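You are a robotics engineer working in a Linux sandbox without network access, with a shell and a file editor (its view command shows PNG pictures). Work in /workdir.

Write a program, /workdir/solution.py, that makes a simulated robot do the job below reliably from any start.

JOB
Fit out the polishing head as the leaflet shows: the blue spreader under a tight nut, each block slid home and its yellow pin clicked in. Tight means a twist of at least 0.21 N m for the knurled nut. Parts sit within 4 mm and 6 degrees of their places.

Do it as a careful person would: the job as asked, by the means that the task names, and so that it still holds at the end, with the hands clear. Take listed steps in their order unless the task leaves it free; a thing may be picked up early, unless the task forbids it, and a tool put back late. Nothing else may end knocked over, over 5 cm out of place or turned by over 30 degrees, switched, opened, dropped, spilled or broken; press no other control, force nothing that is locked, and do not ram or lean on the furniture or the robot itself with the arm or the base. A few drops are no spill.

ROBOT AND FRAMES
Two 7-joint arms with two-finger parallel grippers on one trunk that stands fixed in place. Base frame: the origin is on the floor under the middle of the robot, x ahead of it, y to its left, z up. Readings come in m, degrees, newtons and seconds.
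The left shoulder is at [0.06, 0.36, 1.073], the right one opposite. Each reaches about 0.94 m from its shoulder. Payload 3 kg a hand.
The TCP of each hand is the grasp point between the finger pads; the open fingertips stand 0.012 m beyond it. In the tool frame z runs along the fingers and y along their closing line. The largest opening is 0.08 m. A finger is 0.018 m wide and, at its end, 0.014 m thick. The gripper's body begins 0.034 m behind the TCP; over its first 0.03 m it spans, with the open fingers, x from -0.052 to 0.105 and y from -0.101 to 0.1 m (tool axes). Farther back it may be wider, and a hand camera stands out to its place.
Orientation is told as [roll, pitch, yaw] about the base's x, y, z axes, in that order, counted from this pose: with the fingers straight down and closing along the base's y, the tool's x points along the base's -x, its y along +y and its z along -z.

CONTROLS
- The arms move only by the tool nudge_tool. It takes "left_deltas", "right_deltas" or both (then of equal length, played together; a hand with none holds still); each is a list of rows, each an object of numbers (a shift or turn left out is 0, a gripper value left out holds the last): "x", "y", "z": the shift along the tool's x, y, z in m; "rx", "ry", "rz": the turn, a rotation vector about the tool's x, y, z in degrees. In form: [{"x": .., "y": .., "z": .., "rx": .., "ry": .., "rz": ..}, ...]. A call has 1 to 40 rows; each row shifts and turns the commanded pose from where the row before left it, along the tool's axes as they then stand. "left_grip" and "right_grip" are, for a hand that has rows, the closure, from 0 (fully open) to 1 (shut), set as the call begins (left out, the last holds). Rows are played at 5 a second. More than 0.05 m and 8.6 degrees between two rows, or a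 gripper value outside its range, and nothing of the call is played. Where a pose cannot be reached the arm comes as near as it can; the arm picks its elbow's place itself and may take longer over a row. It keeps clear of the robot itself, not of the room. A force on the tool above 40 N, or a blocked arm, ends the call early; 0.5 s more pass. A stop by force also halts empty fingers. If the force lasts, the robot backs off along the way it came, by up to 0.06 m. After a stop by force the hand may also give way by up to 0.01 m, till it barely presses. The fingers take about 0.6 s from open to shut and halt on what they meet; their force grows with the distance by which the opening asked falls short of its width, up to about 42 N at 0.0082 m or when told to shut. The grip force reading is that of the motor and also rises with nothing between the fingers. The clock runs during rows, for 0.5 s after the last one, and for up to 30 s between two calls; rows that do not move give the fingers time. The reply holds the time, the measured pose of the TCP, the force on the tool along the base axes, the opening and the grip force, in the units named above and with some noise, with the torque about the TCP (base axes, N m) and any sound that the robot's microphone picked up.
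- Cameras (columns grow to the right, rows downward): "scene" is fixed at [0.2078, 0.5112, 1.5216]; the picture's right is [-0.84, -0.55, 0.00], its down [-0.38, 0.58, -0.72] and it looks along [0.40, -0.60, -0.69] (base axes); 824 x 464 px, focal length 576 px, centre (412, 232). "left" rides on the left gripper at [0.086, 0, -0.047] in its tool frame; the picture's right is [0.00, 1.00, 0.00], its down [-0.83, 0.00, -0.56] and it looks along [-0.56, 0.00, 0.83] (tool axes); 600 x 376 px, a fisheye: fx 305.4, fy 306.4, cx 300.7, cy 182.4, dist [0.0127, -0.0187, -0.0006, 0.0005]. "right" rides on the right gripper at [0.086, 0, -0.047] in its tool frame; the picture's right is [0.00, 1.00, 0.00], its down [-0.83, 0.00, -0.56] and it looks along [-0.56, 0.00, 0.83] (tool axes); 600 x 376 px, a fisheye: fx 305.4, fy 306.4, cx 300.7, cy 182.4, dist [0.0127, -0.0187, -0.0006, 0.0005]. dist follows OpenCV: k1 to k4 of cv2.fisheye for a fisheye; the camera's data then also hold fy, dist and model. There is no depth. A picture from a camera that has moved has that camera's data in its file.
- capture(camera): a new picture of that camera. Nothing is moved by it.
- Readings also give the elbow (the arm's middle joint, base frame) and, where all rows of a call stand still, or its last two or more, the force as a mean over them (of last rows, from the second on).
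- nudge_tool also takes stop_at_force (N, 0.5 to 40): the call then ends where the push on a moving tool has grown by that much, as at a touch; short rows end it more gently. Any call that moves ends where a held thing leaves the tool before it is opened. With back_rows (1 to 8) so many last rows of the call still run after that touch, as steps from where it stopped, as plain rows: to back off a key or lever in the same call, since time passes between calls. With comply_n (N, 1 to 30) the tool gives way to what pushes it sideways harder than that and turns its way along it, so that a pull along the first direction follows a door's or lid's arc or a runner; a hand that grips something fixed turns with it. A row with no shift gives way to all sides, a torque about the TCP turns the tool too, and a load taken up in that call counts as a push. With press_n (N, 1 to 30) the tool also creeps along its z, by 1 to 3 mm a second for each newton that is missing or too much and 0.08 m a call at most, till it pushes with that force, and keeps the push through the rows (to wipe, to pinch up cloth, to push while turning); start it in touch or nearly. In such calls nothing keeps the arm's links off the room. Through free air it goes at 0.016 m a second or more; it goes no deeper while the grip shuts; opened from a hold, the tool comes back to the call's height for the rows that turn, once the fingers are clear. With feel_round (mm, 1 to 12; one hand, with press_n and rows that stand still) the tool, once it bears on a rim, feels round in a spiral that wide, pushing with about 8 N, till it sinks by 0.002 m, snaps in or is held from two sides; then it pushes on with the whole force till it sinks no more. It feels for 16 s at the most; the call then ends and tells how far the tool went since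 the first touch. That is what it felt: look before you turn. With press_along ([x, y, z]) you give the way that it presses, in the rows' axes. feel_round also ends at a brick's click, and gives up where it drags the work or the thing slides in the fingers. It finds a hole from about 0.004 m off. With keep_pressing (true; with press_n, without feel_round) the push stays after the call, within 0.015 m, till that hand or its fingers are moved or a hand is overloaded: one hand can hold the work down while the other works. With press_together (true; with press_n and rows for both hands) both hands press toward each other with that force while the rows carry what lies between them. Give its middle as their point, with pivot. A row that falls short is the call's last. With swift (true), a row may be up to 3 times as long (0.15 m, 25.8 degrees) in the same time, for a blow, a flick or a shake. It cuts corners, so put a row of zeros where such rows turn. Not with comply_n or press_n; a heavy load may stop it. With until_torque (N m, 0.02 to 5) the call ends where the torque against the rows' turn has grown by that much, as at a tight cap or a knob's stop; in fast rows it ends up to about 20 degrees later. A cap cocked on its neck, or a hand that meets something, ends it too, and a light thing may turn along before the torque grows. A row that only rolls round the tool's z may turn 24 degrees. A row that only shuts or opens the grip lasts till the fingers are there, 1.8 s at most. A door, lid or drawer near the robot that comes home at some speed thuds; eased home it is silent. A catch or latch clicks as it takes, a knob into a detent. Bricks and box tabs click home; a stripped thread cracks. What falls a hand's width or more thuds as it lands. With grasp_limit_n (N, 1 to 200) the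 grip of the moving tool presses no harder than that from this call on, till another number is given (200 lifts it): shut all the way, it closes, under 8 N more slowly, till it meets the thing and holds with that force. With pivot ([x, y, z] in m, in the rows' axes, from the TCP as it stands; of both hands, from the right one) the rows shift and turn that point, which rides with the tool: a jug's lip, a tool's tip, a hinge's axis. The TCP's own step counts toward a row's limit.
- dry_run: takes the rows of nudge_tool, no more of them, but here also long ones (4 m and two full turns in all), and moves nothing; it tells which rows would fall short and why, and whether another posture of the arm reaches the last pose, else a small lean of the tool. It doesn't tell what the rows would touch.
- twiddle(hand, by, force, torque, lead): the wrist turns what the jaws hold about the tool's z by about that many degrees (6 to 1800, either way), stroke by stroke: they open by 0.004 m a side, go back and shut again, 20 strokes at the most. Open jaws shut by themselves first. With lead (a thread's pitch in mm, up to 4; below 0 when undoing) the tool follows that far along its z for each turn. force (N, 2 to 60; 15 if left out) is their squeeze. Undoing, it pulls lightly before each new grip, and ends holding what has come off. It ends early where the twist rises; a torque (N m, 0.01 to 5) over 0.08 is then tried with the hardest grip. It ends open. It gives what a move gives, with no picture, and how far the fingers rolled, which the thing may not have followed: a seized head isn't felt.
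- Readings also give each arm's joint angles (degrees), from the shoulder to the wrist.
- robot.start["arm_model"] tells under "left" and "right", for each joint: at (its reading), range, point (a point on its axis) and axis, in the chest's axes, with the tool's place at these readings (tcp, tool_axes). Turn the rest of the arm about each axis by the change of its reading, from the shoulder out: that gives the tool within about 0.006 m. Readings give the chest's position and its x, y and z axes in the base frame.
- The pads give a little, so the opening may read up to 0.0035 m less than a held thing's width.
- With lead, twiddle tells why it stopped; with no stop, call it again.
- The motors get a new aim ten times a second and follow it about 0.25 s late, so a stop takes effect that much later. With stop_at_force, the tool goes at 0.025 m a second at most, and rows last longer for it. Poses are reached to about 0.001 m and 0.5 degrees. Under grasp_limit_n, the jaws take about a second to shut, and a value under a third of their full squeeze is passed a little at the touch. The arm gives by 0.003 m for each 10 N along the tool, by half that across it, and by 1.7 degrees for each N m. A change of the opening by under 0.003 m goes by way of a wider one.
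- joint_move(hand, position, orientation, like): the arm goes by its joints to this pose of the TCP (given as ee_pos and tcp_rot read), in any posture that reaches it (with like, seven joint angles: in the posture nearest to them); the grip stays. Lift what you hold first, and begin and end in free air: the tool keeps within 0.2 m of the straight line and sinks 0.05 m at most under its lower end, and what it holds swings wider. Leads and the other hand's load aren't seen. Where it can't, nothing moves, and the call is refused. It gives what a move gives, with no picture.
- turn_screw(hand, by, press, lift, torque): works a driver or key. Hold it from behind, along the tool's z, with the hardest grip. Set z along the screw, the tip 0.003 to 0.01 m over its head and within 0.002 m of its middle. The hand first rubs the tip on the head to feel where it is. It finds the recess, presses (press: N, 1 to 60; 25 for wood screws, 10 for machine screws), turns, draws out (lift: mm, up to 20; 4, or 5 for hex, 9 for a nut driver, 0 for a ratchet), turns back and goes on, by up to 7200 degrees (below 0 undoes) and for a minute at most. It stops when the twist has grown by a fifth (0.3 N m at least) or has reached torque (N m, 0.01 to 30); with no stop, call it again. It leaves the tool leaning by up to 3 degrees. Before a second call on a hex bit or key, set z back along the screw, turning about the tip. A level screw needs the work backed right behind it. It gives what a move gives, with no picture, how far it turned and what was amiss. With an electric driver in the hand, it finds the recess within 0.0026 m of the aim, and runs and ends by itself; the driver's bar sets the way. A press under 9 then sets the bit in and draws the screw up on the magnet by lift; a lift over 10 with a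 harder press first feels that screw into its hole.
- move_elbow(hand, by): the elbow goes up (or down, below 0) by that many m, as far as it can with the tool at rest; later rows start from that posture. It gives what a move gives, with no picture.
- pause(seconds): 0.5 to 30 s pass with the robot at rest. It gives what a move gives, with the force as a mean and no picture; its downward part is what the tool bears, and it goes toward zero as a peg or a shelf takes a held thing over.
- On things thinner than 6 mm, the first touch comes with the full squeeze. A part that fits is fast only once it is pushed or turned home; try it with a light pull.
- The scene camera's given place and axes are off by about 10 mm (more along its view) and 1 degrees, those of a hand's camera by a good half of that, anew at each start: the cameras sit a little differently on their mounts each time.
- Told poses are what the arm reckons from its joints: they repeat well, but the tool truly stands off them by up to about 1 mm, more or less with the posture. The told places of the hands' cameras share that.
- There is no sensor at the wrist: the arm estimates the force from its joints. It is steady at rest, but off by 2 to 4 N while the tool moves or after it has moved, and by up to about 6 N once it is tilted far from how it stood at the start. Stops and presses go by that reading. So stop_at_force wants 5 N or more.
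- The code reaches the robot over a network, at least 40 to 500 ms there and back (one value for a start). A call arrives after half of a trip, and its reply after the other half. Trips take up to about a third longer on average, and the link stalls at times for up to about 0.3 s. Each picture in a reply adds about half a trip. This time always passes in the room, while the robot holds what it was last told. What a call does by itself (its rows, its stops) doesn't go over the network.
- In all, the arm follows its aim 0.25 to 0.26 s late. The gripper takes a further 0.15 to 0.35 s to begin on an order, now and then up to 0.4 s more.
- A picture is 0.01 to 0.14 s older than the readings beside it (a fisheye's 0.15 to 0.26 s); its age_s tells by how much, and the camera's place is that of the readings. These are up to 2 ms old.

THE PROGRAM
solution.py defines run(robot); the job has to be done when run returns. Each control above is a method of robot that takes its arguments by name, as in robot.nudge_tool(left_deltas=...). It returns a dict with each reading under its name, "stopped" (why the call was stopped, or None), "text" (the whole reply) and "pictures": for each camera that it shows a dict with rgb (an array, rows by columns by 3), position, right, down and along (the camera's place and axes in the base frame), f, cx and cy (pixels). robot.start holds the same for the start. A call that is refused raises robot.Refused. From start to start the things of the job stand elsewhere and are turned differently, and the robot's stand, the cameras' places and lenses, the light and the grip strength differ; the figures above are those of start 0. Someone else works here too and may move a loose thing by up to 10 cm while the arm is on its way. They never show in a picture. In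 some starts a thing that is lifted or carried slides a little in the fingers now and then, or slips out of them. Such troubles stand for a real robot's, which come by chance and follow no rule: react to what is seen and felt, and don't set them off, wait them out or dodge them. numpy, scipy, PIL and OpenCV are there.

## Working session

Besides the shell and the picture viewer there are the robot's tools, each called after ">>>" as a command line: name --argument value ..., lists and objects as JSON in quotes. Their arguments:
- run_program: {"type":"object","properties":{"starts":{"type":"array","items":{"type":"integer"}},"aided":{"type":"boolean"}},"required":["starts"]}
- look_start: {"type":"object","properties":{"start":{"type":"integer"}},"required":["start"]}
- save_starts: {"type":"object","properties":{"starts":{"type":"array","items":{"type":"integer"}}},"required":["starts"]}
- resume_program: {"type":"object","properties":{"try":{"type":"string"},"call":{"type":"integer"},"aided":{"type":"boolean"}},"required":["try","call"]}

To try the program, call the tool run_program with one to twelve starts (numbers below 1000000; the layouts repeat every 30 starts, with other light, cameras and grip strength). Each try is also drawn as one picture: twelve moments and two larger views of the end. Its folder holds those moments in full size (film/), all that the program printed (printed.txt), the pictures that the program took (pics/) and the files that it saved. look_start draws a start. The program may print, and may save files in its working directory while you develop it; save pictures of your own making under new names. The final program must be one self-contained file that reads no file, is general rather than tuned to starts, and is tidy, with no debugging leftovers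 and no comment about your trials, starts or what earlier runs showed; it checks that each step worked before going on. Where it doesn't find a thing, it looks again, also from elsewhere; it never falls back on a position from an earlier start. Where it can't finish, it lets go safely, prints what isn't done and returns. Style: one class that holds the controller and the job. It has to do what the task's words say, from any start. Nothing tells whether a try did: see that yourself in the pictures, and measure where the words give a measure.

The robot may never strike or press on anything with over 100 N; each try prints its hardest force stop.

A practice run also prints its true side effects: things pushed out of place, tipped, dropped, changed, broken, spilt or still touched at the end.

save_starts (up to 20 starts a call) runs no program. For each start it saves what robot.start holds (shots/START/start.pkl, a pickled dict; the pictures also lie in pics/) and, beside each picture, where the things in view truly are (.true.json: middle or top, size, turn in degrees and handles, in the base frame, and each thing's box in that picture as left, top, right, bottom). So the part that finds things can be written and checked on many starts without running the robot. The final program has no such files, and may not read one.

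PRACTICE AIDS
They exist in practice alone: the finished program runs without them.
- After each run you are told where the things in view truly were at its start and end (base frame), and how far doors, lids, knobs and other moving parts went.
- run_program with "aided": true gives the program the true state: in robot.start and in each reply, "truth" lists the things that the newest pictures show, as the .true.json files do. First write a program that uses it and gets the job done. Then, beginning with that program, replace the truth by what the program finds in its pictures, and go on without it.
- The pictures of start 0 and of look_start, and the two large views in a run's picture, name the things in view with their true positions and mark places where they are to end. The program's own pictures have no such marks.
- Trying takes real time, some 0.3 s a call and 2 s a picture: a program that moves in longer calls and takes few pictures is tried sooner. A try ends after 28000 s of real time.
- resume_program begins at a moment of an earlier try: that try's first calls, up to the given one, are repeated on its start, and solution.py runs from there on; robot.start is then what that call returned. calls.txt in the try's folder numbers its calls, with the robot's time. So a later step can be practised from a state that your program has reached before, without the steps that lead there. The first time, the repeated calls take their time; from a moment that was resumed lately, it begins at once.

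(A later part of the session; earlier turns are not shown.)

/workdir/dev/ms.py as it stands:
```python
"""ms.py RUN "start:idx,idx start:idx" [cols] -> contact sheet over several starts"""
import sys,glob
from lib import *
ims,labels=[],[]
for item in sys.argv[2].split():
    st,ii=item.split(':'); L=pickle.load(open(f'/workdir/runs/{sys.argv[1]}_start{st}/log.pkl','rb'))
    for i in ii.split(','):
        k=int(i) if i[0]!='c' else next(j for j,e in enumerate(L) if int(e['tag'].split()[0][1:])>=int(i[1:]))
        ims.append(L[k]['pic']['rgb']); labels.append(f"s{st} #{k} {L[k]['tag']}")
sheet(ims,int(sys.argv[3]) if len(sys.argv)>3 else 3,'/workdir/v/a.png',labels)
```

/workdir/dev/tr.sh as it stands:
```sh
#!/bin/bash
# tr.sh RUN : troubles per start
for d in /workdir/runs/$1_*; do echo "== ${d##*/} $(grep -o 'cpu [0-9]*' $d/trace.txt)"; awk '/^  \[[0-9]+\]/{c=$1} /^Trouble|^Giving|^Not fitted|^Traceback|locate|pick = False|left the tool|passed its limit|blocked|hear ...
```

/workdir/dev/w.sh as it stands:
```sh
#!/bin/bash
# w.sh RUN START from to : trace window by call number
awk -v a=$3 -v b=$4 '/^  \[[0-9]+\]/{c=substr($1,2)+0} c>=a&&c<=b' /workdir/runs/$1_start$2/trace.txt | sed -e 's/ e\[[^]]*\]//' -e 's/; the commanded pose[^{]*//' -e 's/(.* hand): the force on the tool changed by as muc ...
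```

```bash
cd /workdir/dev && ./tr.sh 016
```

```text
== 016_start100 cpu 44
    [121] < pick = False
    [160] Trouble: INJECTED drop of pin
    [176]     locate <pin@[ 0.5351 -0.1185  0.7719] y15.6 t90 s0.86>
    [191]     locate <pin@[ 0.4863 -0.1473  0.7289] y0.0 t0 s1.00>
    [200]     locate <pin@[ 0.4895 -0.1871  0.7289] y0.0 t0 s0.98>
    [237]     locate <pin@[0.4637 0.067  0.7279] y359.2 t90 s0.93>
    [278] Trouble: INJECTED drop of pin
    [292]     locate <pin@[ 0.6635 -0.0765  0.7769] y128.3 t90 s0.86>
    [308]   [308] nudge r {deltas: 6, grip: 0.625} t505.8 [0.5374, -0.1164, 0.854] [0.2, -35.2, 82.1] F[1.2, -0.8, -0.9] Tz0.1 w0.
    [309] Trouble: INJECTED drop of pin
    [323]     locate <pin@[ 0.5229 -0.2591  0.7279] y457.8 t90 s0.97>
    [358]     locate <pin@[0.4641 0.0639 0.7279] y361.2 t90 s0.92>
    [372]     locate <pin@[ 0.4897 -0.1872  0.7289] y0.0 t0 s1.00>
    [428] Giving up: no pin could be found and brought to its place
    [430] Not fitted: 1 x spreader, 1 x nut, 1 x pin
== 016_start105 cpu 44
    [153] Trouble: INJECTED drop of pin
    [169]     locate <pin@[ 0.4457 -0.0484  0.7764] y295.6 t90 s0.91>
    [175]     locate <pin@[ 0.2378 -0.1938  0.7284] y0.0 t0 s0.99>
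    [180] Trouble: the fingers met something on their way down to the pin
    [196] STOP:stopped in row 6 (right hand): the force on the tool passed its limit at 44 N (the readings are from after the 
    [196] Trouble: the right arm was stopped: stopped in row 6 (right hand): the force on the tool passed its limit at 44 N (the readings ar
    [210]     locate <pin@[ 0.4471 -0.0294  0.777 ] y283.8 t90 s0.95>
    [247]     locate <pin@[0.3414 0.0832 0.7274] y404.4 t90 s0.98>
    [286] Trouble: INJECTED drop of pin
    [300]     locate <pin@[ 0.3223 -0.1449  0.7554] y0.0 t180 s0.60>
    [314]   [314] nudge r {deltas: 6, grip: 0.625} t551.6 [0.4207, -0.147, 0.8541] [-0.1, -9.8, -12.6] F[-0.9, -0.6, -1.5] Tz0.21 
    [315]   [315] nudge r {deltas: 2, grip: 1.0} t553.0 [0.4208, -0.147, 0.8541] [-0.1, -9.8, -12.6] F[-0.5, 0.2, 0.2] Tz0.14 w0.0
    [315] Trouble: INJECTED drop of pin
    [329]     locate <pin@[ 0.3225 -0.1449  0.7554] y0.0 t180 s0.61>
    [401] Trouble: the pin did not click in
    [415]     locate <pin@[ 0.5141 -0.1425  0.7559] y0.0 t0 s0.94>
    [485] Giving up: no pin could be found and brought to its place
    [487] Not fitted: 1 x spreader, 1 x nut, 2 x pin
== 016_start107 cpu 23
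    [159] Trouble: INJECTED drop of pin
    [173]     locate <pin@[ 0.4951 -0.027   0.7635] y0.0 t0 s1.00>
    [209] STOP:stopped in row 15 (right hand): the held thing left the tool; the commanded pose is now the measured one {'heard': 
    [209] Trouble: the right arm was stopped: stopped in row 15 (right hand): the held thing left the tool; the commanded pose is now the me
    [223]     locate <pin@[ 0.4949 -0.148   0.7275] y369.4 t90 s0.92>
    [259]     locate <pin@[0.4795 0.1634 0.7275] y403.8 t90 s0.97>
    [298] Trouble: INJECTED drop of pin
    [312]     locate <pin@[ 0.5    -0.0842  0.7275] y242.1 t90 s0.97>
    [348]     locate <pin@[ 0.4176 -0.1417  0.7285] y0.0 t0 s1.00>
    [359]     locate <pin@[0.5045 0.1645 0.7275] y494.1 t90 s0.95>
    [411] Not fitted: 1 x spreader, 1 x nut
== 016_start90 cpu 46
    [41] < pick = False
    [155]   [155] nudge r {deltas: 6, grip: 0.625} t289.5 [0.6152, -0.1676, 0.8532] [-0.1, -30.0, 75.9] F[1.3, -2.4, -0.4] Tz0.04 
    [156] Trouble: INJECTED drop of pin
    [170]     locate <pin@[ 0.5968 -0.2524  0.7275] y194.9 t90 s0.70>
    [185] Trouble: INJECTED drop of pin
    [199]     locate <pin@[ 0.7351 -0.1358  0.7946] y54.5 t135 s0.81>
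    [214] Trouble: INJECTED drop of pin
    [228]     locate <pin@[ 0.7497 -0.1421  0.7765] y235.4 t90 s0.80>
    [231] < pick = False
    [253] Giving up: no pin could be found and brought to its place
    [255] Not fitted: 1 x spreader, 1 x nut, 3 x pin
== 016_start91 cpu 41
    [159]   [159] nudge r {deltas: 6, grip: 0.625} t294.1 [0.6941, -0.2194, 0.8532] [0.1, -5.1, 86.5] F[-1.1, 0.3, 1.9] Tz0.09 w0.
    [160] Trouble: INJECTED drop of pin
    [174]     locate <pin@[ 0.7009 -0.3447  0.7276] y73.0 t90 s0.90>
    [183]     locate <pin@[ 0.6417 -0.2226  0.7286] y0.0 t0 s1.00>
    [221]   [221] nudge r {deltas: 6, grip: 0.625} t406.4 [0.7126, -0.1695, 0.8535] [0.0, -4.9, 106.1] F[-1.2, 0.1, 1.7] Tz-0.07 w
    [222] Trouble: INJECTED drop of pin
    [236]     locate <pin@[ 0.6343 -0.1834  0.7286] y0.0 t0 s1.00>
    [298] Trouble: INJECTED drop of pin
    [312]     locate <pin@[ 0.713  -0.0924  0.7716] y307.5 t90 s0.81>
    [324]     locate <pin@[ 0.6272 -0.1438  0.7286] y0.0 t0 s1.00>
    [351]     locate <pin@[ 0.7136 -0.0906  0.7716] y304.1 t90 s0.84>
    [379] Trouble: the fingers met something on their way down to the pin
    [414]     locate <pin@[ 0.7135 -0.0906  0.7716] y304.4 t90 s0.83>
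    [446]     locate <pin@[ 0.7384 -0.1333  0.7716] y115.3 t90 s0.74>
    [476] Giving up: no pin could be found and brought to its place
    [478] Not fitted: 1 x spreader, 1 x nut, 2 x pin
== 016_start92 cpu 86
    [157] Trouble: INJECTED drop of pin
    [174]     locate <pin@[0.5253 0.0077 0.7279] y523.1 t90 s0.94>
    [185]     locate <pin@[ 0.5455 -0.1436  0.7289] y0.0 t0 s1.00>
    [194]     locate <pin@[ 0.5279 -0.1075  0.7289] y0.0 t0 s1.00>
    [229]     locate <pin@[0.5303 0.0558 0.7279] y85.1 t90 s0.98>
    [270] Trouble: INJECTED drop of pin
    [287]     locate <pin@[0.5763 0.0414 0.7279] y314.0 t90 s0.57>
    [301]     locate <pin@[ 0.5455 -0.1434  0.7289] y0.0 t0 s1.00>
    [320] Trouble: INJECTED drop of pin
    [336]     locate <pin@[ 0.63   -0.0246  0.7719] y242.7 t90 s0.89>
    [348] Trouble: the left arm falls short of its aim
    [360] Trouble: the left arm falls short of its aim
    [367] Trouble: the fingers met something on their way down to the pin
    [376] Trouble: the fingers met something on their way down to the pin
    [383] Trouble: the fingers met something on their way down to the pin
    [392] Trouble: the fingers met something on their way down to the pin
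    [399] Trouble: the fingers met something on their way down to the pin
    [411] Trouble: the left arm falls short of its aim
    [418] Trouble: the fingers met something on their way down to the pin
    [427] Trouble: the fingers met something on their way down to the pin
    [429] Giving up: the pin could not be fitted
    [431] Not fitted: 1 x spreader, 1 x nut, 3 x pin
== 016_start93 cpu 41
    [156] Trouble: INJECTED drop of pin
    [170]     locate <pin@[ 0.7892 -0.1958  0.777 ] y304.1 t90 s0.75>
    [184]   [184] nudge r {deltas: 6, grip: 0.625} t347.3 [0.6851, -0.3257, 0.8546] [-0.2, 20.2, 76.3] F[-0.2, -1.5, -0.8] Tz0.03 
    [185] Trouble: INJECTED drop of pin
    [199]     locate <pin@[ 0.6755 -0.3354  0.72  ] y0.0 t0 s1.00>
    [208]     locate <pin@[ 0.6415 -0.2983  0.729 ] y0.0 t0 s1.00>
    [246] Trouble: INJECTED drop of pin
    [260]     locate <pin@[ 0.8079 -0.196   0.777 ] y206.9 t90 s0.80>
    [282] Giving up: no pin could be found and brought to its place
    [284] Not fitted: 1 x spreader, 1 x nut, 2 x pin
== 016_start96 cpu 41
    [67] < pick = False
    [161]   [161] nudge r {deltas: 6, grip: 0.625} t292.5 [0.5928, -0.1781, 0.8534] [0.3, -0.5, 94.3] F[-1.6, -0.7, 2.9] Tz-0.09 w
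    [162] Trouble: INJECTED drop of pin
    [176]     locate <pin@[ 0.5849 -0.1817  0.7276] y228.6 t90 s0.97>
    [183] Trouble: the pin is not between the fingers
    [222]     locate <pin@[0.4884 0.028  0.7276] y362.7 t90 s0.92>
    [262] Trouble: INJECTED drop of pin
    [276]     locate <pin@[ 0.5554 -0.1882  0.7276] y273.3 t90 s0.81>
    [311]     locate <pin@[0.5372 0.0455 0.7276] y89.6 t90 s0.99>
    [321] STOP:stopped in row 1 (left hand): the force on the tool passed its limit at 40 N (the readings are from after the  
    [327] Trouble: the pin has left the fingers
    [341]     locate <pin@[0.5383 0.0461 0.7276] y449.8 t90 s0.99>
    [374]     locate <pin@[0.5486 0.0529 0.7276] y137.3 t90 s0.94>
    [414] Trouble: INJECTED drop of pin
    [428]     locate <pin@[ 0.4886 -0.1744  0.7276] y382.8 t90 s0.87>
    [465]     locate <pin@[0.4961 0.0255 0.7276] y358.3 t90 s0.92>
    [486] STOP:stopped in row 2 (right hand): the force on the tool passed its limit at 48 N (the readings are from after the 
    [486] Trouble: the right arm was stopped: stopped in row 2 (right hand): the force on the tool passed its limit at 48 N (the readings ar
    [512]     locate <pin@[0.4937 0.0252 0.7276] y362.0 t90 s0.92>
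    [572] Not fitted: 1 x spreader, 1 x nut
```

```bash
cd /workdir/dev && ./w.sh 016 105 175 212 200; echo; ./w.sh 016 96 311 328 200; echo; ./w.sh 016 96 465 490 200
```

```text
  [175] joint l {} t300.0 [0.3605 0.6196 1.0538] [0.0 -0.1 41.1] F[0.7 -0.9 -0.3] Tz-0.05 w0.0797 q[-39 -25 -1 147 -1 58 1]  
    locate <pin@[ 0.2378 -0.1938  0.7284] y0.0 t0 s0.99>
> pick <pin@[ 0.4457 -0.0484  0.7764] y296 t90 left lean10 off[0.    0.018 0.008] turn-90 way0 sw0.000 w0.036 cost112 yaws -154>-45 seat [0.3328 0.0914 0.7274] t90 final=False>
  [176] l {32 grip: 0.4} t311.1 [0.4512 -0.0646 0.834] [-0.1 9.7 -154.6] F[1.3 1.1 0.2] Tz0.03 w0.0478 q[22 29 26 121 -39 36 -77]  
  [177] pause r {seconds: 0.5} t312.2 [0.3903 -0.3598 1.0524] [0.2 -0.1 0.2] F[-0.7 0.6 -1.2] Tz0.11 w0.0797 q[0 -39 0 158 0 61 0]  
  [178] pic#39 left
    measure <pin@[ 0.4455 -0.0476  0.7764] y295.6 t90 s0.99>
  [179] l {2} t313.7 [0.4529 -0.0636 0.819] [-0.1 10.2 -154.6] F[0.6 0.7 0.7] Tz-0.01 w0.0478 q[23 31 24 120 -41 35 -75]  
  [180] l {8 stop_at_force: 7.0} t315.1 [0.4529 -0.0637 0.8087] [-0.1 10.2 -154.6] F[1.0 1.7 1.2] Tz0.03 w0.0478 q[24 32 24 120 -42 34 -74] STOP:row 4 force
! pick: RuntimeError('the fingers met something on their way down to the pin')
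Trouble: the fingers met something on their way down to the pin
> recover <pin@[ 0.4457 -0.0484  0.7764] y296 t90 left lean10 off[0.    0.018 0.008] turn-90 way0 sw0.000 w0.036 cost112 yaws -154>-45 seat [0.3328 0.0914 0.7274] t90 final=False>
  [181] l {2 grip: 0.302} t316.4 [0.4531 -0.0636 0.8087] [-0.1 10.2 -154.6] F[0.8 1.7 1.2] Tz-0.02 w0.0557 q[24 32 24 120 -42 34 -74]  
  [182] l {5} t318.0 [0.4528 -0.0633 0.86] [-0.1 10.2 -154.5] F[1.2 1.6 -1.1] Tz-0.17 w0.0557 q[21 26 28 122 -36 38 -79]  
> pick <pin@[ 0.4455 -0.0476  0.7764] y296 t90 right lean0 off[ 0.    -0.018  0.008] turn90 way0 sw0.018 w0.036 cost129 yaws 26>135 seat [0.3328 0.0914 0.7274] t90 final=False>
  [183] l {7} t322.5 [0.4525 -0.0631 0.9196] [0.4 10.2 -154.5] F[1.5 0.9 -0.8] Tz-0.13 w0.0557 q[18 18 32 122 -29 42 -85]  
  [184] joint l {} t325.4 [0.36 0.6205 1.0533] [0.0 -0.1 40.8] F[0.4 0.9 0.8] Tz-0.15 w0.0557 q[-39 -25 -2 147 -1 58 1]  
  [185] r {14 grip: 0.0} t328.9 [0.4453 -0.0484 0.8344] [-0.2 -0.1 25.6] F[-0.6 0.5 -1.2] Tz0.32 w0.0797 q[20 17 18 138 -12 26 22]  
  [186] pause r {seconds: 0.5} t330.0 [0.4454 -0.0488 0.8344] [-0.2 0.0 25.7] F[-0.5 -0.1 -2.2] Tz0.19 w0.0797 q[20 17 18 138 -12 26 22]  
  [187] pic#40 right
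    measure <pin@[ 0.4506 -0.0464  0.7764] y286.0 t90 s0.85>
  [188] r {3} t331.7 [0.4511 -0.0465 0.8194] [-0.2 0.0 15.9] F[-1.0 0.9 -1.6] Tz0.03 w0.0797 q[22 20 15 136 -13 25 32]  
  [189] r {8 stop_at_force: 7.0} t333.9 [0.4503 -0.0465 0.7868] [-0.2 0.0 16.0] F[0.3 -0.9 -1.4] Tz0.1 w0.0797 q[24 25 12 136 -15 21 34]  
  [190] pause r {seconds: 0.5} t335.0 [0.4503 -0.0465 0.787] [-0.1 0.0 16.0] F[0.6 -0.6 -0.9] Tz0.14 w0.0797 q[24 25 12 136 -15 21 34]  
  [191] pic#41 right
    measure <pin@[ 0.4503 -0.0472  0.775 ] y290.1 t90 s0.60>
  [192] r {2} t336.4 [0.4509 -0.0466 0.7843] [0.4 0.0 16.0] F[-1.1 -0.8 -1.2] Tz0.13 w0.0797 q[24 26 13 136 -15 20 33]  
  [193] r {2 grip: 1.0} t342.2 [0.4527 -0.0449 0.785] [0.5 -0.3 15.6] F[3.3 4.5 -2.2] Tz-0.03 w0.0374 q[24 26 13 135 -15 20 34]  
  [194] pause r {seconds: 0.5} t343.4 [0.4528 -0.0449 0.785] [0.5 -0.3 15.7] F[3.7 4.1 -2.8] Tz-0.05 w0.0374 q[24 26 13 135 -15 20 34]  
  [195] pic#42 right
    sag -0.0010
  [196] r {7} t345.3 [0.4514 -0.0447 0.7854] [-1.0 -0.1 15.5] F[-1.4 -0.2 -3.2] Tz0.01 w0.0514 q[26 25 11 135 -16 21 36] STOP:row 6 (right hand): the force on the tool passed its limit at 44 N (the re
! pick: RuntimeError('the right arm was stopped: row 6 (right hand): the force on the tool passed its limit at 44 N (the readings are from after the stop)
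Trouble: the right arm was stopped: row 6 (right hand): the force on the tool passed its limit at 44 N (the readings are from after the stop)
> recover <pin@[ 0.4457 -0.0291  0.7764] y286 t90 right lean0 off[ 0.    -0.018  0.008] turn90 way0 sw0.018 w0.036 cost129 yaws 16>135 seat [0.3328 0.0914 0.7274] t90 final=False>
  [197] r {2 grip: 0.257} t346.8 [0.4518 -0.0447 0.7857] [-0.7 -0.2 15.4] F[0.6 0.6 -3.0] Tz0.18 w0.0595 q[25 25 12 135 -16 21 35]  
  [198] r {7} t348.8 [0.4518 -0.0447 0.8586] [-0.2 -0.1 15.4] F[-0.3 0.1 -2.3] Tz-0.04 w0.0595 q[21 14 17 137 -9 30 30]  
  [199] r {7 grip: 0.0} t350.8 [0.4666 -0.0318 0.9321] [-0.3 20.0 38.9] F[0.8 -0.4 -2.2] Tz0.16 w0.0799 q[19 18 22 115 -7 68 5]  
  [200] pause r {seconds: 0.5} t351.9 [0.4666 -0.0319 0.9321] [-0.3 20.0 38.8] F[0.8 0.2 -2.1] Tz0.2 w0.0799 q[19 18 22 115 -7 68 5]  
  [201] pic#43 right
> examine pin [ 0.4527 -0.0545  0.7789]
  [202] r {19 grip: 0.0} t357.0 [0.4796 -0.0779 0.9006] [0.1 -10.1 138.0] F[-0.2 -0.5 -1.0] Tz0.09 w0.0799 q[-1 11 32 134 6 40 -111]  
  [203] pause r {seconds: 0.5} t358.2 [0.4795 -0.0777 0.9005] [0.1 -10.1 137.9] F[-1.1 -0.1 -1.6] Tz0.12 w0.0799 q[-1 11 32 134 6 40 -111]  
  [204] pic#44 right
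  [205] r {13 grip: 0.0} t361.7 [0.4551 -0.0535 0.9061] [0.0 5.1 -142.1] F[-0.9 -0.2 -2.0] Tz0.22 w0.0799 q[-4 8 40 141 -10 29 -173]  
  [206] pause r {seconds: 0.5} t362.8 [0.4552 -0.0535 0.906] [0.0 5.0 -142.2] F[0.2 -0.3 -2.7] Tz0.11 w0.0799 q[-4 8 40 141 -10 29 -173]  
  [207] pic#45 right
  [208] r {37 grip: 0.0} t371.2 [0.4196 -0.0414 0.9006] [0.2 -10.0 -22.2] F[0.9 -0.1 -1.9] Tz0.07 w0.0799 q[22 4 20 143 -22 30 83]  
  [209] pause r {seconds: 0.5} t372.3 [0.4197 -0.0413 0.9006] [0.2 -9.9 -22.2] F[0.0 0.4 -0.5] Tz0.08 w0.0799 q[22 4 20 143 -21 30 83]  
  [210] pic#46 right
    locate <pin@[ 0.4471 -0.0294  0.777 ] y283.8 t90 s0.95>
> pick <pin@[ 0.4471 -0.0294  0.777 ] y284 t90 right lean0 off[ 0.    -0.018  0.004] turn90 way0 sw0.000 w0.036 cost75 yaws 14>135 seat [0.3328 0.0914 0.7274] t90 final=False>
  [211] r {8 grip: 0.4} t379.4 [0.4517 -0.0467 0.8312] [0.0 -0.1 13.8] F[0.0 0.3 -0.5] Tz0.15 w0.048 q[14 19 22 137 -16 26 36]  
  [212] pause r {seconds: 0.5} t380.5 [0.4518 -0.0466 0.8314] [0.0 -0.1 13.8] F[-0.8 0.9 0.4] Tz0.24 w0.048 q[14 19 22 137 -16 26 36]  

  [311] pic#71 left
    locate <pin@[0.5372 0.0455 0.7276] y89.6 t90 s0.99>
> pick <pin@[0.5372 0.0455 0.7276] y90 t90 left lean0 off[0.    0.018 0.004] turn-90 way0 sw0.000 w0.036 cost25 yaws -0>0 seat [0.5156 0.0077 0.7276] t90 final=False>
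  [312] l {9 grip: 0.4} t593.9 [0.5364 0.0638 0.782] [0.0 -0.3 -0.6] F[1.2 0.8 -1.9] Tz-0.11 w0.048 q[18 32 13 123 -16 26 42]  
  [313] pause r {seconds: 0.5} t595.2 [0.3899 -0.3598 1.0528] [-0.1 0.0 -0.1] F[-1.1 0.4 -1.4] Tz0.04 w0.042 q[0 -39 0 158 0 62 0]  
  [314] pic#72 left
    measure <pin@[0.5386 0.0455 0.7276] y91.1 t90 s0.99>
  [315] l {2} t597.0 [0.5382 0.0645 0.7664] [-0.2 0.2 1.0] F[1.3 2.7 -2.6] Tz-0.15 w0.048 q[18 34 12 122 -16 25 43]  
  [316] l {8 stop_at_force: 7.0} t599.4 [0.5381 0.0637 0.7333] [-0.2 0.2 1.0] F[0.4 0.6 -0.9] Tz-0.15 w0.048 q[20 39 10 120 -17 22 44]  
  [317] pause r {seconds: 0.5} t600.7 [0.3899 -0.3598 1.0528] [-0.1 0.0 -0.1] F[-1.2 1.0 -2.0] Tz-0.08 w0.042 q[0 -39 0 158 0 62 0]  
  [318] pic#73 left
    measure <pin@[0.5393 0.0457 0.7264] y90.2 t90 s0.89>
  [319] l {2} t602.4 [0.5379 0.0634 0.7324] [0.3 -0.1 0.9] F[1.2 2.0 1.2] Tz0.01 w0.048 q[20 39 10 120 -17 22 45]  
  [320] l {2} t603.6 [0.5379 0.0635 0.7322] [0.0 0.0 1.2] F[-1.0 1.4 2.2] Tz-0.13 w0.048 q[20 39 10 120 -17 22 45]  
  [321] l {2 grip: 1.0} t604.8 [0.5383 0.0635 0.7329] [0.2 0.2 1.2] F[1.5 2.0 3.0] Tz0.02 w0.0351 q[20 39 10 120 -17 22 45] STOP:row 1 (left hand): the force on the tool passed its limit at 40 N (the 
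  [322] pause r {seconds: 0.5} t606.1 [0.3899 -0.3598 1.0528] [-0.1 0.0 -0.1] F[-0.9 1.0 0.3] Tz-0.04 w0.042 q[0 -39 0 158 0 62 0]  
  [323] pic#74 left
    sag -0.0001
  [324] l {7} t608.8 [0.5378 0.0632 0.7558] [0.2 0.2 1.2] F[1.1 0.8 -1.0] Tz-0.15 w0.0417 q[20 36 11 122 -16 24 44]  
< pick = True
> set_down <pin@[0.5386 0.0455 0.7276] y91 t90 left lean0 off[0.    0.018 0.004] turn-90 way0 sw0.000 w0.036 cost25 yaws 1>0 seat [0.5156 0.0077 0.7276] t90 final=False>
  [325] l {13} t612.2 [0.5158 0.026 0.7598] [-0.3 0.0 0.1] F[0.0 1.2 -0.5] Tz-0.17 w0.0417 q[23 36 12 121 -16 24 47]  
  [326] pause r {seconds: 0.5} t613.5 [0.3899 -0.3598 1.0528] [-0.1 0.0 -0.1] F[-0.4 -0.1 1.1] Tz0.02 w0.042 q[0 -39 0 158 0 62 0]  
  [327] pic#75 left
! bring: RuntimeError('the pin has left the fingers')
! set_down: RuntimeError('the pin has left the fingers')
Trouble: the pin has left the fingers
> recover <pin@[0.5386 0.0455 0.7276] y91 t90 left lean0 off[0.    0.018 0.004] turn-90 way0 sw0.000 w0.036 cost25 yaws 1>0 seat [0.5156 0.0077 0.7276] t90 final=False>
  [328] l {2 grip: 0.379} t615.5 [0.5158 0.026 0.7599] [-0.3 0.0 0.1] F[0.0 0.8 -0.1] Tz-0.19 w0.0495 q[23 36 12 121 -16 24 47]  

  [465] pic#109 left
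    locate <pin@[0.4961 0.0255 0.7276] y358.3 t90 s0.92>
> pick <pin@[0.4961 0.0255 0.7276] y358 t90 right lean-50 off[-0.008  0.     0.029] turn0 way1 sw0.000 w0.016 cost125 yaws -2>85 seat [ 0.6293 -0.2409  0.7506] t0.0 final=True>
  [466] l {7} t883.7 [0.4896 0.01 0.9197] [0.1 -10.0 24.0] F[-0.1 0.0 -1.2] Tz-0.15 w0.0801 q[36 12 5 129 -17 36 78]  
  [467] joint l {} t886.9 [0.3596 0.6203 1.0526] [0.1 -0.2 40.9] F[-0.2 0.7 -2.2] Tz-0.13 w0.0801 q[-40 -25 -1 148 -1 58 0]  
  [468] r {15 grip: 0.65} t890.7 [0.5244 0.0261 0.7876] [0.3 39.9 -1.4] F[-3.2 0.6 2.0] Tz0.24 w0.0282 q[21 54 16 81 10 80 31]  
  [469] pause r {seconds: 0.5} t892.0 [0.5245 0.026 0.7879] [0.3 39.8 -1.4] F[-3.9 0.8 2.3] Tz0.25 w0.0282 q[21 54 16 82 10 79 31]  
  [470] pic#110 right
    measure <pin@[0.4978 0.0247 0.7276] y360.7 t90 s0.89>
  [471] r {2} t893.7 [0.526 0.0253 0.7701] [0.1 40.2 0.8] F[-1.9 1.4 2.3] Tz0.41 w0.0282 q[22 57 16 78 8 80 30]  
  [472] r {8 stop_at_force: 7.0} t896.1 [0.5274 0.0253 0.7374] [0.1 40.2 0.8] F[-2.9 2.6 1.9] Tz0.45 w0.0282 q[22 61 15 76 8 79 29]  
  [473] pause r {seconds: 0.5} t897.4 [0.5274 0.0252 0.7374] [0.1 40.2 0.8] F[-2.0 2.7 1.9] Tz0.5 w0.0282 q[22 61 15 76 8 79 29]  
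  [474] pic#111 right
    measure <pin@[0.5006 0.026  0.721 ] y358.2 t90 s1.00>
  [475] r {2} t899.1 [0.5274 0.0252 0.7361] [0.1 40.2 0.8] F[-1.8 0.7 2.0] Tz0.4 w0.0282 q[22 61 15 76 8 79 29]  
  [476] r {2} t900.3 [0.5264 0.0249 0.7354] [0.3 39.7 0.9] F[-1.0 0.8 2.2] Tz0.34 w0.0282 q[22 60 15 77 8 78 29]  
  [477] r {2 grip: 1.0} t901.9 [0.5263 0.025 0.7353] [0.3 39.7 0.9] F[-1.0 1.6 2.7] Tz0.4 w0.0144 q[22 60 15 77 8 78 29]  
  [478] pause r {seconds: 0.5} t903.2 [0.5263 0.025 0.7354] [0.3 39.7 0.9] F[-0.4 1.7 2.1] Tz0.41 w0.0144 q[22 60 15 77 8 78 29]  
  [479] pic#112 right
    sag -0.0007
  [480] r {7} t905.9 [0.5262 0.0252 0.7584] [-0.3 39.5 0.5] F[-1.9 1.3 0.4] Tz0.31 w0.0144 q[22 58 15 78 8 79 30]  
< pick = True
> fit_pin <pin@[0.4978 0.0247 0.7276] y361 t90 right lean-50 off[-0.008  0.     0.029] turn0 way1 sw0.000 w0.016 cost125 yaws 1>85 seat [ 0.6293 -0.2409  0.7506] t0.0 final=True>
  [481] r {24} t911.5 [0.6285 -0.248 0.8083] [-0.1 -49.8 85.3] F[-1.7 0.0 -0.3] Tz-0.08 w0.0144 q[-54 56 56 122 14 26 -110]  
  [482] pause r {seconds: 0.5} t912.8 [0.6287 -0.2481 0.8084] [-0.1 -49.8 85.3] F[-0.3 -0.4 -0.2] Tz0.05 w0.0144 q[-54 56 56 122 14 26 -110]  
  [483] pic#113 right
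    sag -0.0007
  [484] r {2} t914.5 [0.6285 -0.2519 0.8023] [-1.4 -50.4 86.4] F[-4.5 -4.9 20.1] Tz-0.05 w0.0144 q[-55 57 56 122 13 26 -111]  
  [485] r {2} t915.7 [0.6287 -0.2517 0.8021] [-1.4 -50.1 86.2] F[-6.1 -7.2 32.4] Tz-0.04 w0.0144 q[-55 57 56 122 13 26 -111]  
  [486] r {2} t916.8 [0.6292 -0.252 0.8022] [-1.6 -50.2 86.3] F[-0.2 0.0 3.1] Tz0.04 w0.0144 q[-55 57 56 122 13 26 -111] STOP:row 2 (right hand): the force on the tool passed its limit at 48 N (the re
! bring: RuntimeError('the right arm was stopped: row 2 (right hand): the force on the tool passed its limit at 48 N (the readings are from after the stop)
! fit_pin: RuntimeError('the right arm was stopped: row 2 (right hand): the force on the tool passed its limit at 48 N (the readings are from after the stop)
Trouble: the right arm was stopped: row 2 (right hand): the force on the tool passed its limit at 48 N (the readings are from after the stop)
> recover <pin@[0.4978 0.0247 0.7276] y361 t90 right lean-50 off[-0.008  0.     0.029] turn0 way1 sw0.000 w0.016 cost125 yaws 1>85 seat [ 0.6293 -0.2409  0.7506] t0.0 final=True>
  [487] r {3} t918.2 [0.6298 -0.2518 0.8211] [0.2 -50.2 86.0] F[1.4 1.3 -0.3] Tz0.12 w0.0144 q[-56 55 57 122 13 29 -109]  
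> set_down <pin@[0.4978 0.0247 0.7276] y361 t90 right lean-50 off[-0.008  0.     0.029] turn0 way1 sw0.000 w0.016 cost125 yaws 1>85 seat [ 0.6293 -0.2409  0.7506] t0.0 final=True>
  [488] r {24} t923.8 [0.5263 0.0256 0.7627] [-0.2 40.2 0.8] F[-2.6 -0.2 1.5] Tz0.27 w0.0144 q[23 58 14 78 9 80 29]  
  [489] pause r {seconds: 0.5} t925.1 [0.5264 0.0255 0.7629] [-0.2 40.2 0.8] F[-2.2 -0.4 1.8] Tz0.26 w0.0144 q[23 58 14 78 9 80 29]  
  [490] pic#114 right
    sag 0.0047
```

```bash
cd /workdir/dev && grep -h -E "^> (pick|fit_pin|set_down|press_pin)|^Trouble|snap" ../runs/016_start{92,91}/trace.txt | grep -v block | sed -e 's/  \[\([0-9]*\)\].*snap.*/   snap \1/' | cut -c1-210 | grep -v -E "^> (set_down|fit_pin)"; ./w.sh 016 92 336 367 190 | grep -v pause
```

```text
> pick <pin@[ 0.4936 -0.0352  0.7289] y0 t0 left lean0 off[0.    0.    0.034] turnNone way0 sw0.000 w0.016 cost2 yaws -40>-135 seat [0.7605 0.0413 0.7509] t0.0 final=True>
Trouble: INJECTED drop of pin
> pick <pin@[0.5253 0.0077 0.7279] y523 t90 right lean0 off[0.    0.018 0.008] turn-90 way0 sw0.000 w0.036 cost25 yaws 73>0 seat [0.5342 0.0567 0.7279] t90 final=False>
> pick <pin@[0.5303 0.0558 0.7279] y85 t90 right lean-55 off[-0.008  0.     0.029] turn0 way1 sw0.000 w0.016 cost43 yaws 85>-35 seat [0.6276 0.0411 0.7509] t0.0 final=True>
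   snap 249
> pick <pin@[ 0.5103 -0.0716  0.7289] y0 t0 left lean0 off[0.    0.    0.034] turnNone way0 sw0.000 w0.016 cost5 yaws -40>-135 seat [0.7605 0.0413 0.7509] t0.0 final=True>
Trouble: INJECTED drop of pin
> pick <pin@[ 0.5276 -0.1075  0.7289] y0 t0 left lean0 off[0.    0.    0.034] turnNone way0 sw0.000 w0.016 cost5 yaws -50>-135 seat [0.7605 0.0413 0.7509] t0.0 final=True>
Trouble: INJECTED drop of pin
> pick <pin@[ 0.63   -0.0246  0.7719] y243 t90 left lean-5 off[ 0.    -0.018  0.008] turn90 way0 sw0.000 w0.036 cost135 yaws -27>90 seat [0.5762 0.2347 0.7279] t90 final=False>
Trouble: the left arm falls short of its aim
> pick <pin@[ 0.6287 -0.0243  0.7719] y246 t90 left lean15 off[0.    0.018 0.008] turn-90 way0 sw0.000 w0.036 cost133 yaws -204>-90 seat [0.5762 0.2347 0.7279] t90 final=False>
Trouble: the left arm falls short of its aim
> pick <pin@[ 0.6251 -0.0231  0.7719] y251 t90 left lean15 off[ 0.    -0.018  0.008] turn90 way0 sw-0.018 w0.036 cost137 yaws -19>90 seat [0.5762 0.2347 0.7279] t90 final=False>
Trouble: the fingers met something on their way down to the pin
> pick <pin@[ 0.6277 -0.0237  0.7719] y250 t90 right lean-20 off[ 0.    -0.018  0.008] turn90 way0 sw0.000 w0.036 cost130 yaws -20>90 seat [0.5762 0.2347 0.7279] t90 final=False>
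Trouble: the fingers met something on their way down to the pin
> pick <pin@[ 0.6288 -0.0239  0.7719] y247 t90 right lean-15 off[ 0.    -0.018  0.008] turn90 way0 sw0.000 w0.036 cost158 yaws -23>90 seat [0.5762 0.2347 0.7279] t90 final=False>
Trouble: the fingers met something on their way down to the pin
> pick <pin@[ 0.6288 -0.0241  0.7719] y246 t90 left lean15 off[0.    0.018 0.008] turn-90 way0 sw0.000 w0.036 cost162 yaws -204>-90 seat [0.5762 0.2347 0.7279] t90 final=False>
Trouble: the fingers met something on their way down to the pin
> pick <pin@[ 0.6259 -0.0228  0.7719] y250 t90 left lean15 off[ 0.    -0.018  0.008] turn90 way0 sw-0.018 w0.036 cost181 yaws -20>90 seat [0.5762 0.2347 0.7279] t90 final=False>
Trouble: the fingers met something on their way down to the pin
> pick <pin@[ 0.6285 -0.0235  0.7719] y249 t90 left lean15 off[0.    0.018 0.008] turn-90 way0 sw0.000 w0.036 cost187 yaws -201>-90 seat [0.5762 0.2347 0.7279] t90 final=False>
Trouble: the left arm falls short of its aim
> pick <pin@[ 0.6255 -0.0226  0.7719] y251 t90 left lean15 off[ 0.    -0.018  0.008] turn90 way0 sw-0.018 w0.036 cost208 yaws -19>90 seat [0.5762 0.2347 0.7279] t90 final=False>
Trouble: the fingers met something on their way down to the pin
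> pick <pin@[ 0.6287 -0.0235  0.7719] y248 t90 right lean-15 off[ 0.    -0.018  0.008] turn90 way0 sw0.000 w0.036 cost193 yaws -22>90 seat [0.5762 0.2347 0.7279] t90 final=False>
Trouble: the fingers met something on their way down to the pin
> pick <pin@[ 0.6491 -0.2619  0.7286] y0 t0 right lean30 off[0.    0.    0.037] turnNone way0 sw0.000 w0.016 cost52 yaws 50>225 seat [ 0.8618 -0.0584  0.7506] t0.0 final=True>
Trouble: INJECTED drop of pin
> pick <pin@[ 0.7009 -0.3447  0.7276] y73 t90 right lean-55 off[-0.008  0.     0.029] turn0 way1 sw0.000 w0.016 cost44 yaws 73>-45 seat [ 0.7289 -0.0583  0.7506] t0.0 final=True>
   snap 203
> pick <pin@[ 0.6417 -0.2226  0.7286] y0 t0 right lean30 off[0.    0.    0.037] turnNone way0 sw0.000 w0.016 cost49 yaws 50>225 seat [ 0.8618 -0.0584  0.7506] t0.0 final=True>
Trouble: INJECTED drop of pin
> pick <pin@[ 0.6344 -0.1836  0.7286] y0 t0 right lean30 off[0.    0.    0.037] turnNone way0 sw0.000 w0.016 cost52 yaws 50>225 seat [ 0.8618 -0.0584  0.7506] t0.0 final=True>
Trouble: INJECTED drop of pin
> pick <pin@[ 0.7136 -0.0906  0.7716] y304 t90 right lean-15 off[ 0.    -0.018  0.008] turn90 way0 sw0.000 w0.036 cost113 yaws 34>90 seat [ 0.5973 -0.0048  0.7276] t90 final=False>
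Trouble: the fingers met something on their way down to the pin
> pick <pin@[ 0.6272 -0.1444  0.7286] y0 t0 right lean30 off[0.    0.    0.037] turnNone way0 sw0.000 w0.016 cost48 yaws 20>225 seat [ 0.8618 -0.0584  0.7506] t0.0 final=True>
> press_pin right
   snap 472
  [336] pic#76 right
    locate <pin@[ 0.63   -0.0246  0.7719] y242.7 t90 s0.89>
> pick <pin@[ 0.63   -0.0246  0.7719] y243 t90 left lean-5 off[ 0.    -0.018  0.008] turn90 way0 sw0.000 w0.036 cost135 yaws -27>90 seat [0.5762 0.2347 0.7279] t90 final=False>
  [337] r {7} t591.1 [0.618 -0.0824 0.92] [0.1 -10.3 89.1] F[-1.1 -1.1 -2.0] Tz0.06 w0.08 q[-2 24 28 114 -3 40 -64]  
  [338] joint r {} t593.7 [0.3895 -0.3598 1.0527] [-0.1 -0.2 0.0] F[-1.3 -2.6 -0.4] Tz0.05 w0.08 q[0 -39 0 158 0 61 0]  
  [339] l {20 grip: 0.4} t598.3 [0.6199 -0.0421 0.8322] [0.0 -5.2 -27.3] F[0.2 -0.9 1.6] Tz0.05 w0.048 q[12 44 27 97 -29 40 26]  
  [341] pic#77 left
    measure <pin@[ 0.6287 -0.0243  0.7719] y246.1 t90 s1.00>
  [342] l {2} t600.7 [0.6215 -0.041 0.8148] [-0.3 -5.1 -24.1] F[0.3 0.1 1.4] Tz0.0 w0.048 q[13 46 25 96 -29 39 29]  
  [343] l {8 stop_at_force: 7.0} t603.1 [0.621 -0.0416 0.7844] [0.1 -4.7 -24.1] F[-0.3 0.7 0.5] Tz0.06 w0.0478 q[15 49 23 95 -30 38 30] STOP:row 8 force
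  [345] pic#78 left
    measure <pin@[ 0.6284 -0.0241  0.7724] y246.8 t90 s1.00>
  [346] l {2} t605.4 [0.6212 -0.0416 0.7841] [0.5 -5.2 -23.8] F[-4.8 1.3 9.9] Tz0.22 w0.0478 q[15 49 23 95 -31 37 31]  
  [347] l {2} t606.4 [0.6213 -0.0415 0.7839] [0.6 -4.8 -23.8] F[-7.1 0.9 17.0] Tz0.25 w0.0476 q[15 49 23 95 -31 38 31]  
  [348] l {2} t607.4 [0.6213 -0.0415 0.7839] [0.6 -5.2 -23.7] F[-9.0 2.0 22.7] Tz0.38 w0.0476 q[15 49 23 95 -31 37 31]  
! pick: RuntimeError('the left arm falls short of its aim')
Trouble: the left arm falls short of its aim
> recover <pin@[ 0.63   -0.0246  0.7719] y243 t90 left lean-5 off[ 0.    -0.018  0.008] turn90 way0 sw0.000 w0.036 cost135 yaws -27>90 seat [0.5762 0.2347 0.7279] t90 final=False>
  [349] l {2 grip: 0.305} t609.7 [0.621 -0.0411 0.7842] [1.2 -5.0 -23.4] F[0.0 0.5 -0.1] Tz-0.03 w0.056 q[16 49 22 95 -31 38 32]  
  [350] l {7} t611.7 [0.6227 -0.0364 0.847] [-2.2 -5.0 -23.9] F[-0.5 -0.1 0.6] Tz-0.09 w0.056 q[11 42 27 98 -26 40 26]  
> pick <pin@[ 0.6287 -0.0243  0.7719] y246 t90 left lean15 off[0.    0.018 0.008] turn-90 way0 sw0.000 w0.036 cost133 yaws -204>-90 seat [0.5762 0.2347 0.7279] t90 final=False>
  [351] l {33 grip: 0.4} t624.6 [0.6214 -0.0395 0.8296] [-0.1 15.0 155.7] F[0.4 -0.4 0.3] Tz-0.1 w0.048 q[-7 53 48 101 -65 40 -130]  
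  [353] pic#79 left
    measure <pin@[ 0.6251 -0.0231  0.7719] y251.4 t90 s0.93>
  [354] l {2} t627.0 [0.6196 -0.0399 0.8153] [-0.1 15.0 161.5] F[0.3 0.0 1.0] Tz0.02 w0.048 q[-5 53 45 100 -66 39 -122]  
  [355] l {8 stop_at_force: 7.0} t629.3 [0.6192 -0.0396 0.7844] [-0.2 15.0 161.5] F[-0.6 0.2 3.2] Tz-0.14 w0.048 q[-3 56 42 99 -68 37 -121] STOP:row 8 force
  [357] pic#80 left
    measure <pin@[ 0.6247 -0.0233  0.7695] y248.9 t90 s0.91>
  [358] l {2} t631.5 [0.6194 -0.0399 0.7841] [-0.6 15.1 161.6] F[-2.9 1.6 10.3] Tz-0.04 w0.048 q[-2 56 42 99 -69 38 -120]  
  [359] l {2} t632.5 [0.6193 -0.0401 0.784] [-0.6 15.0 161.6] F[-5.6 4.9 18.7] Tz0.06 w0.0488 q[-2 56 42 98 -68 38 -120]  
  [360] l {2} t633.5 [0.6192 -0.0401 0.7839] [-0.5 15.0 161.4] F[-9.6 6.9 27.4] Tz0.22 w0.0488 q[-2 56 42 98 -68 38 -120]  
! pick: RuntimeError('the left arm falls short of its aim')
Trouble: the left arm falls short of its aim
> recover <pin@[ 0.6287 -0.0243  0.7719] y246 t90 left lean15 off[0.    0.018 0.008] turn-90 way0 sw0.000 w0.036 cost133 yaws -204>-90 seat [0.5762 0.2347 0.7279] t90 final=False>
  [361] l {2 grip: 0.29} t635.7 [0.6176 -0.0425 0.7845] [-0.7 15.0 161.5] F[-1.4 -3.8 2.4] Tz-0.06 w0.056 q[-2 56 42 99 -68 38 -120]  
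  [362] l {7} t637.7 [0.6199 -0.0384 0.8466] [1.7 14.8 161.2] F[-0.7 -0.5 0.3] Tz-0.09 w0.0568 q[-7 50 48 102 -62 39 -126]  
> pick <pin@[ 0.6251 -0.0231  0.7719] y251 t90 left lean15 off[ 0.    -0.018  0.008] turn90 way0 sw-0.018 w0.036 cost137 yaws -19>90 seat [0.5762 0.2347 0.7279] t90 final=False>
  [363] l {33 grip: 0.0} t650.7 [0.6137 -0.0569 0.8306] [0.0 15.0 -18.8] F[-0.9 -0.2 0.2] Tz-0.05 w0.0798 q[17 55 27 74 -18 71 26]  
  [365] pic#81 left
    measure <pin@[ 0.6277 -0.0237  0.7719] y250.4 t90 s1.00>
  [366] l {2} t653.2 [0.6161 -0.058 0.8148] [-0.1 14.9 -19.7] F[-2.9 0.3 1.1] Tz0.03 w0.0798 q[18 57 26 72 -19 70 25]  
  [367] l {8 stop_at_force: 7.0} t655.4 [0.6158 -0.0575 0.7864] [0.0 14.9 -19.7] F[-1.1 0.1 2.5] Tz-0.16 w0.0798 q[18 60 27 72 -21 68 26] STOP:row 8 force
! pick: RuntimeError('the fingers met something on their way down to the pin')
Trouble: the fingers met something on their way down to the pin
> recover <pin@[ 0.6251 -0.0231  0.7719] y251 t90 left lean15 off[ 0.    -0.018  0.008] turn90 way0 sw-0.018 w0.036 cost137 yaws -19>90 seat [0.5762 0.2347 0.7279] t90 final=False>
```

```bash
cd /workdir/dev && python3 ms.py 016 "92:c336,c339,c366 90:c170,c228,c253 91:c351,c377,c446 105:c178,c191,c300" 3
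```

```text
(no output)
```

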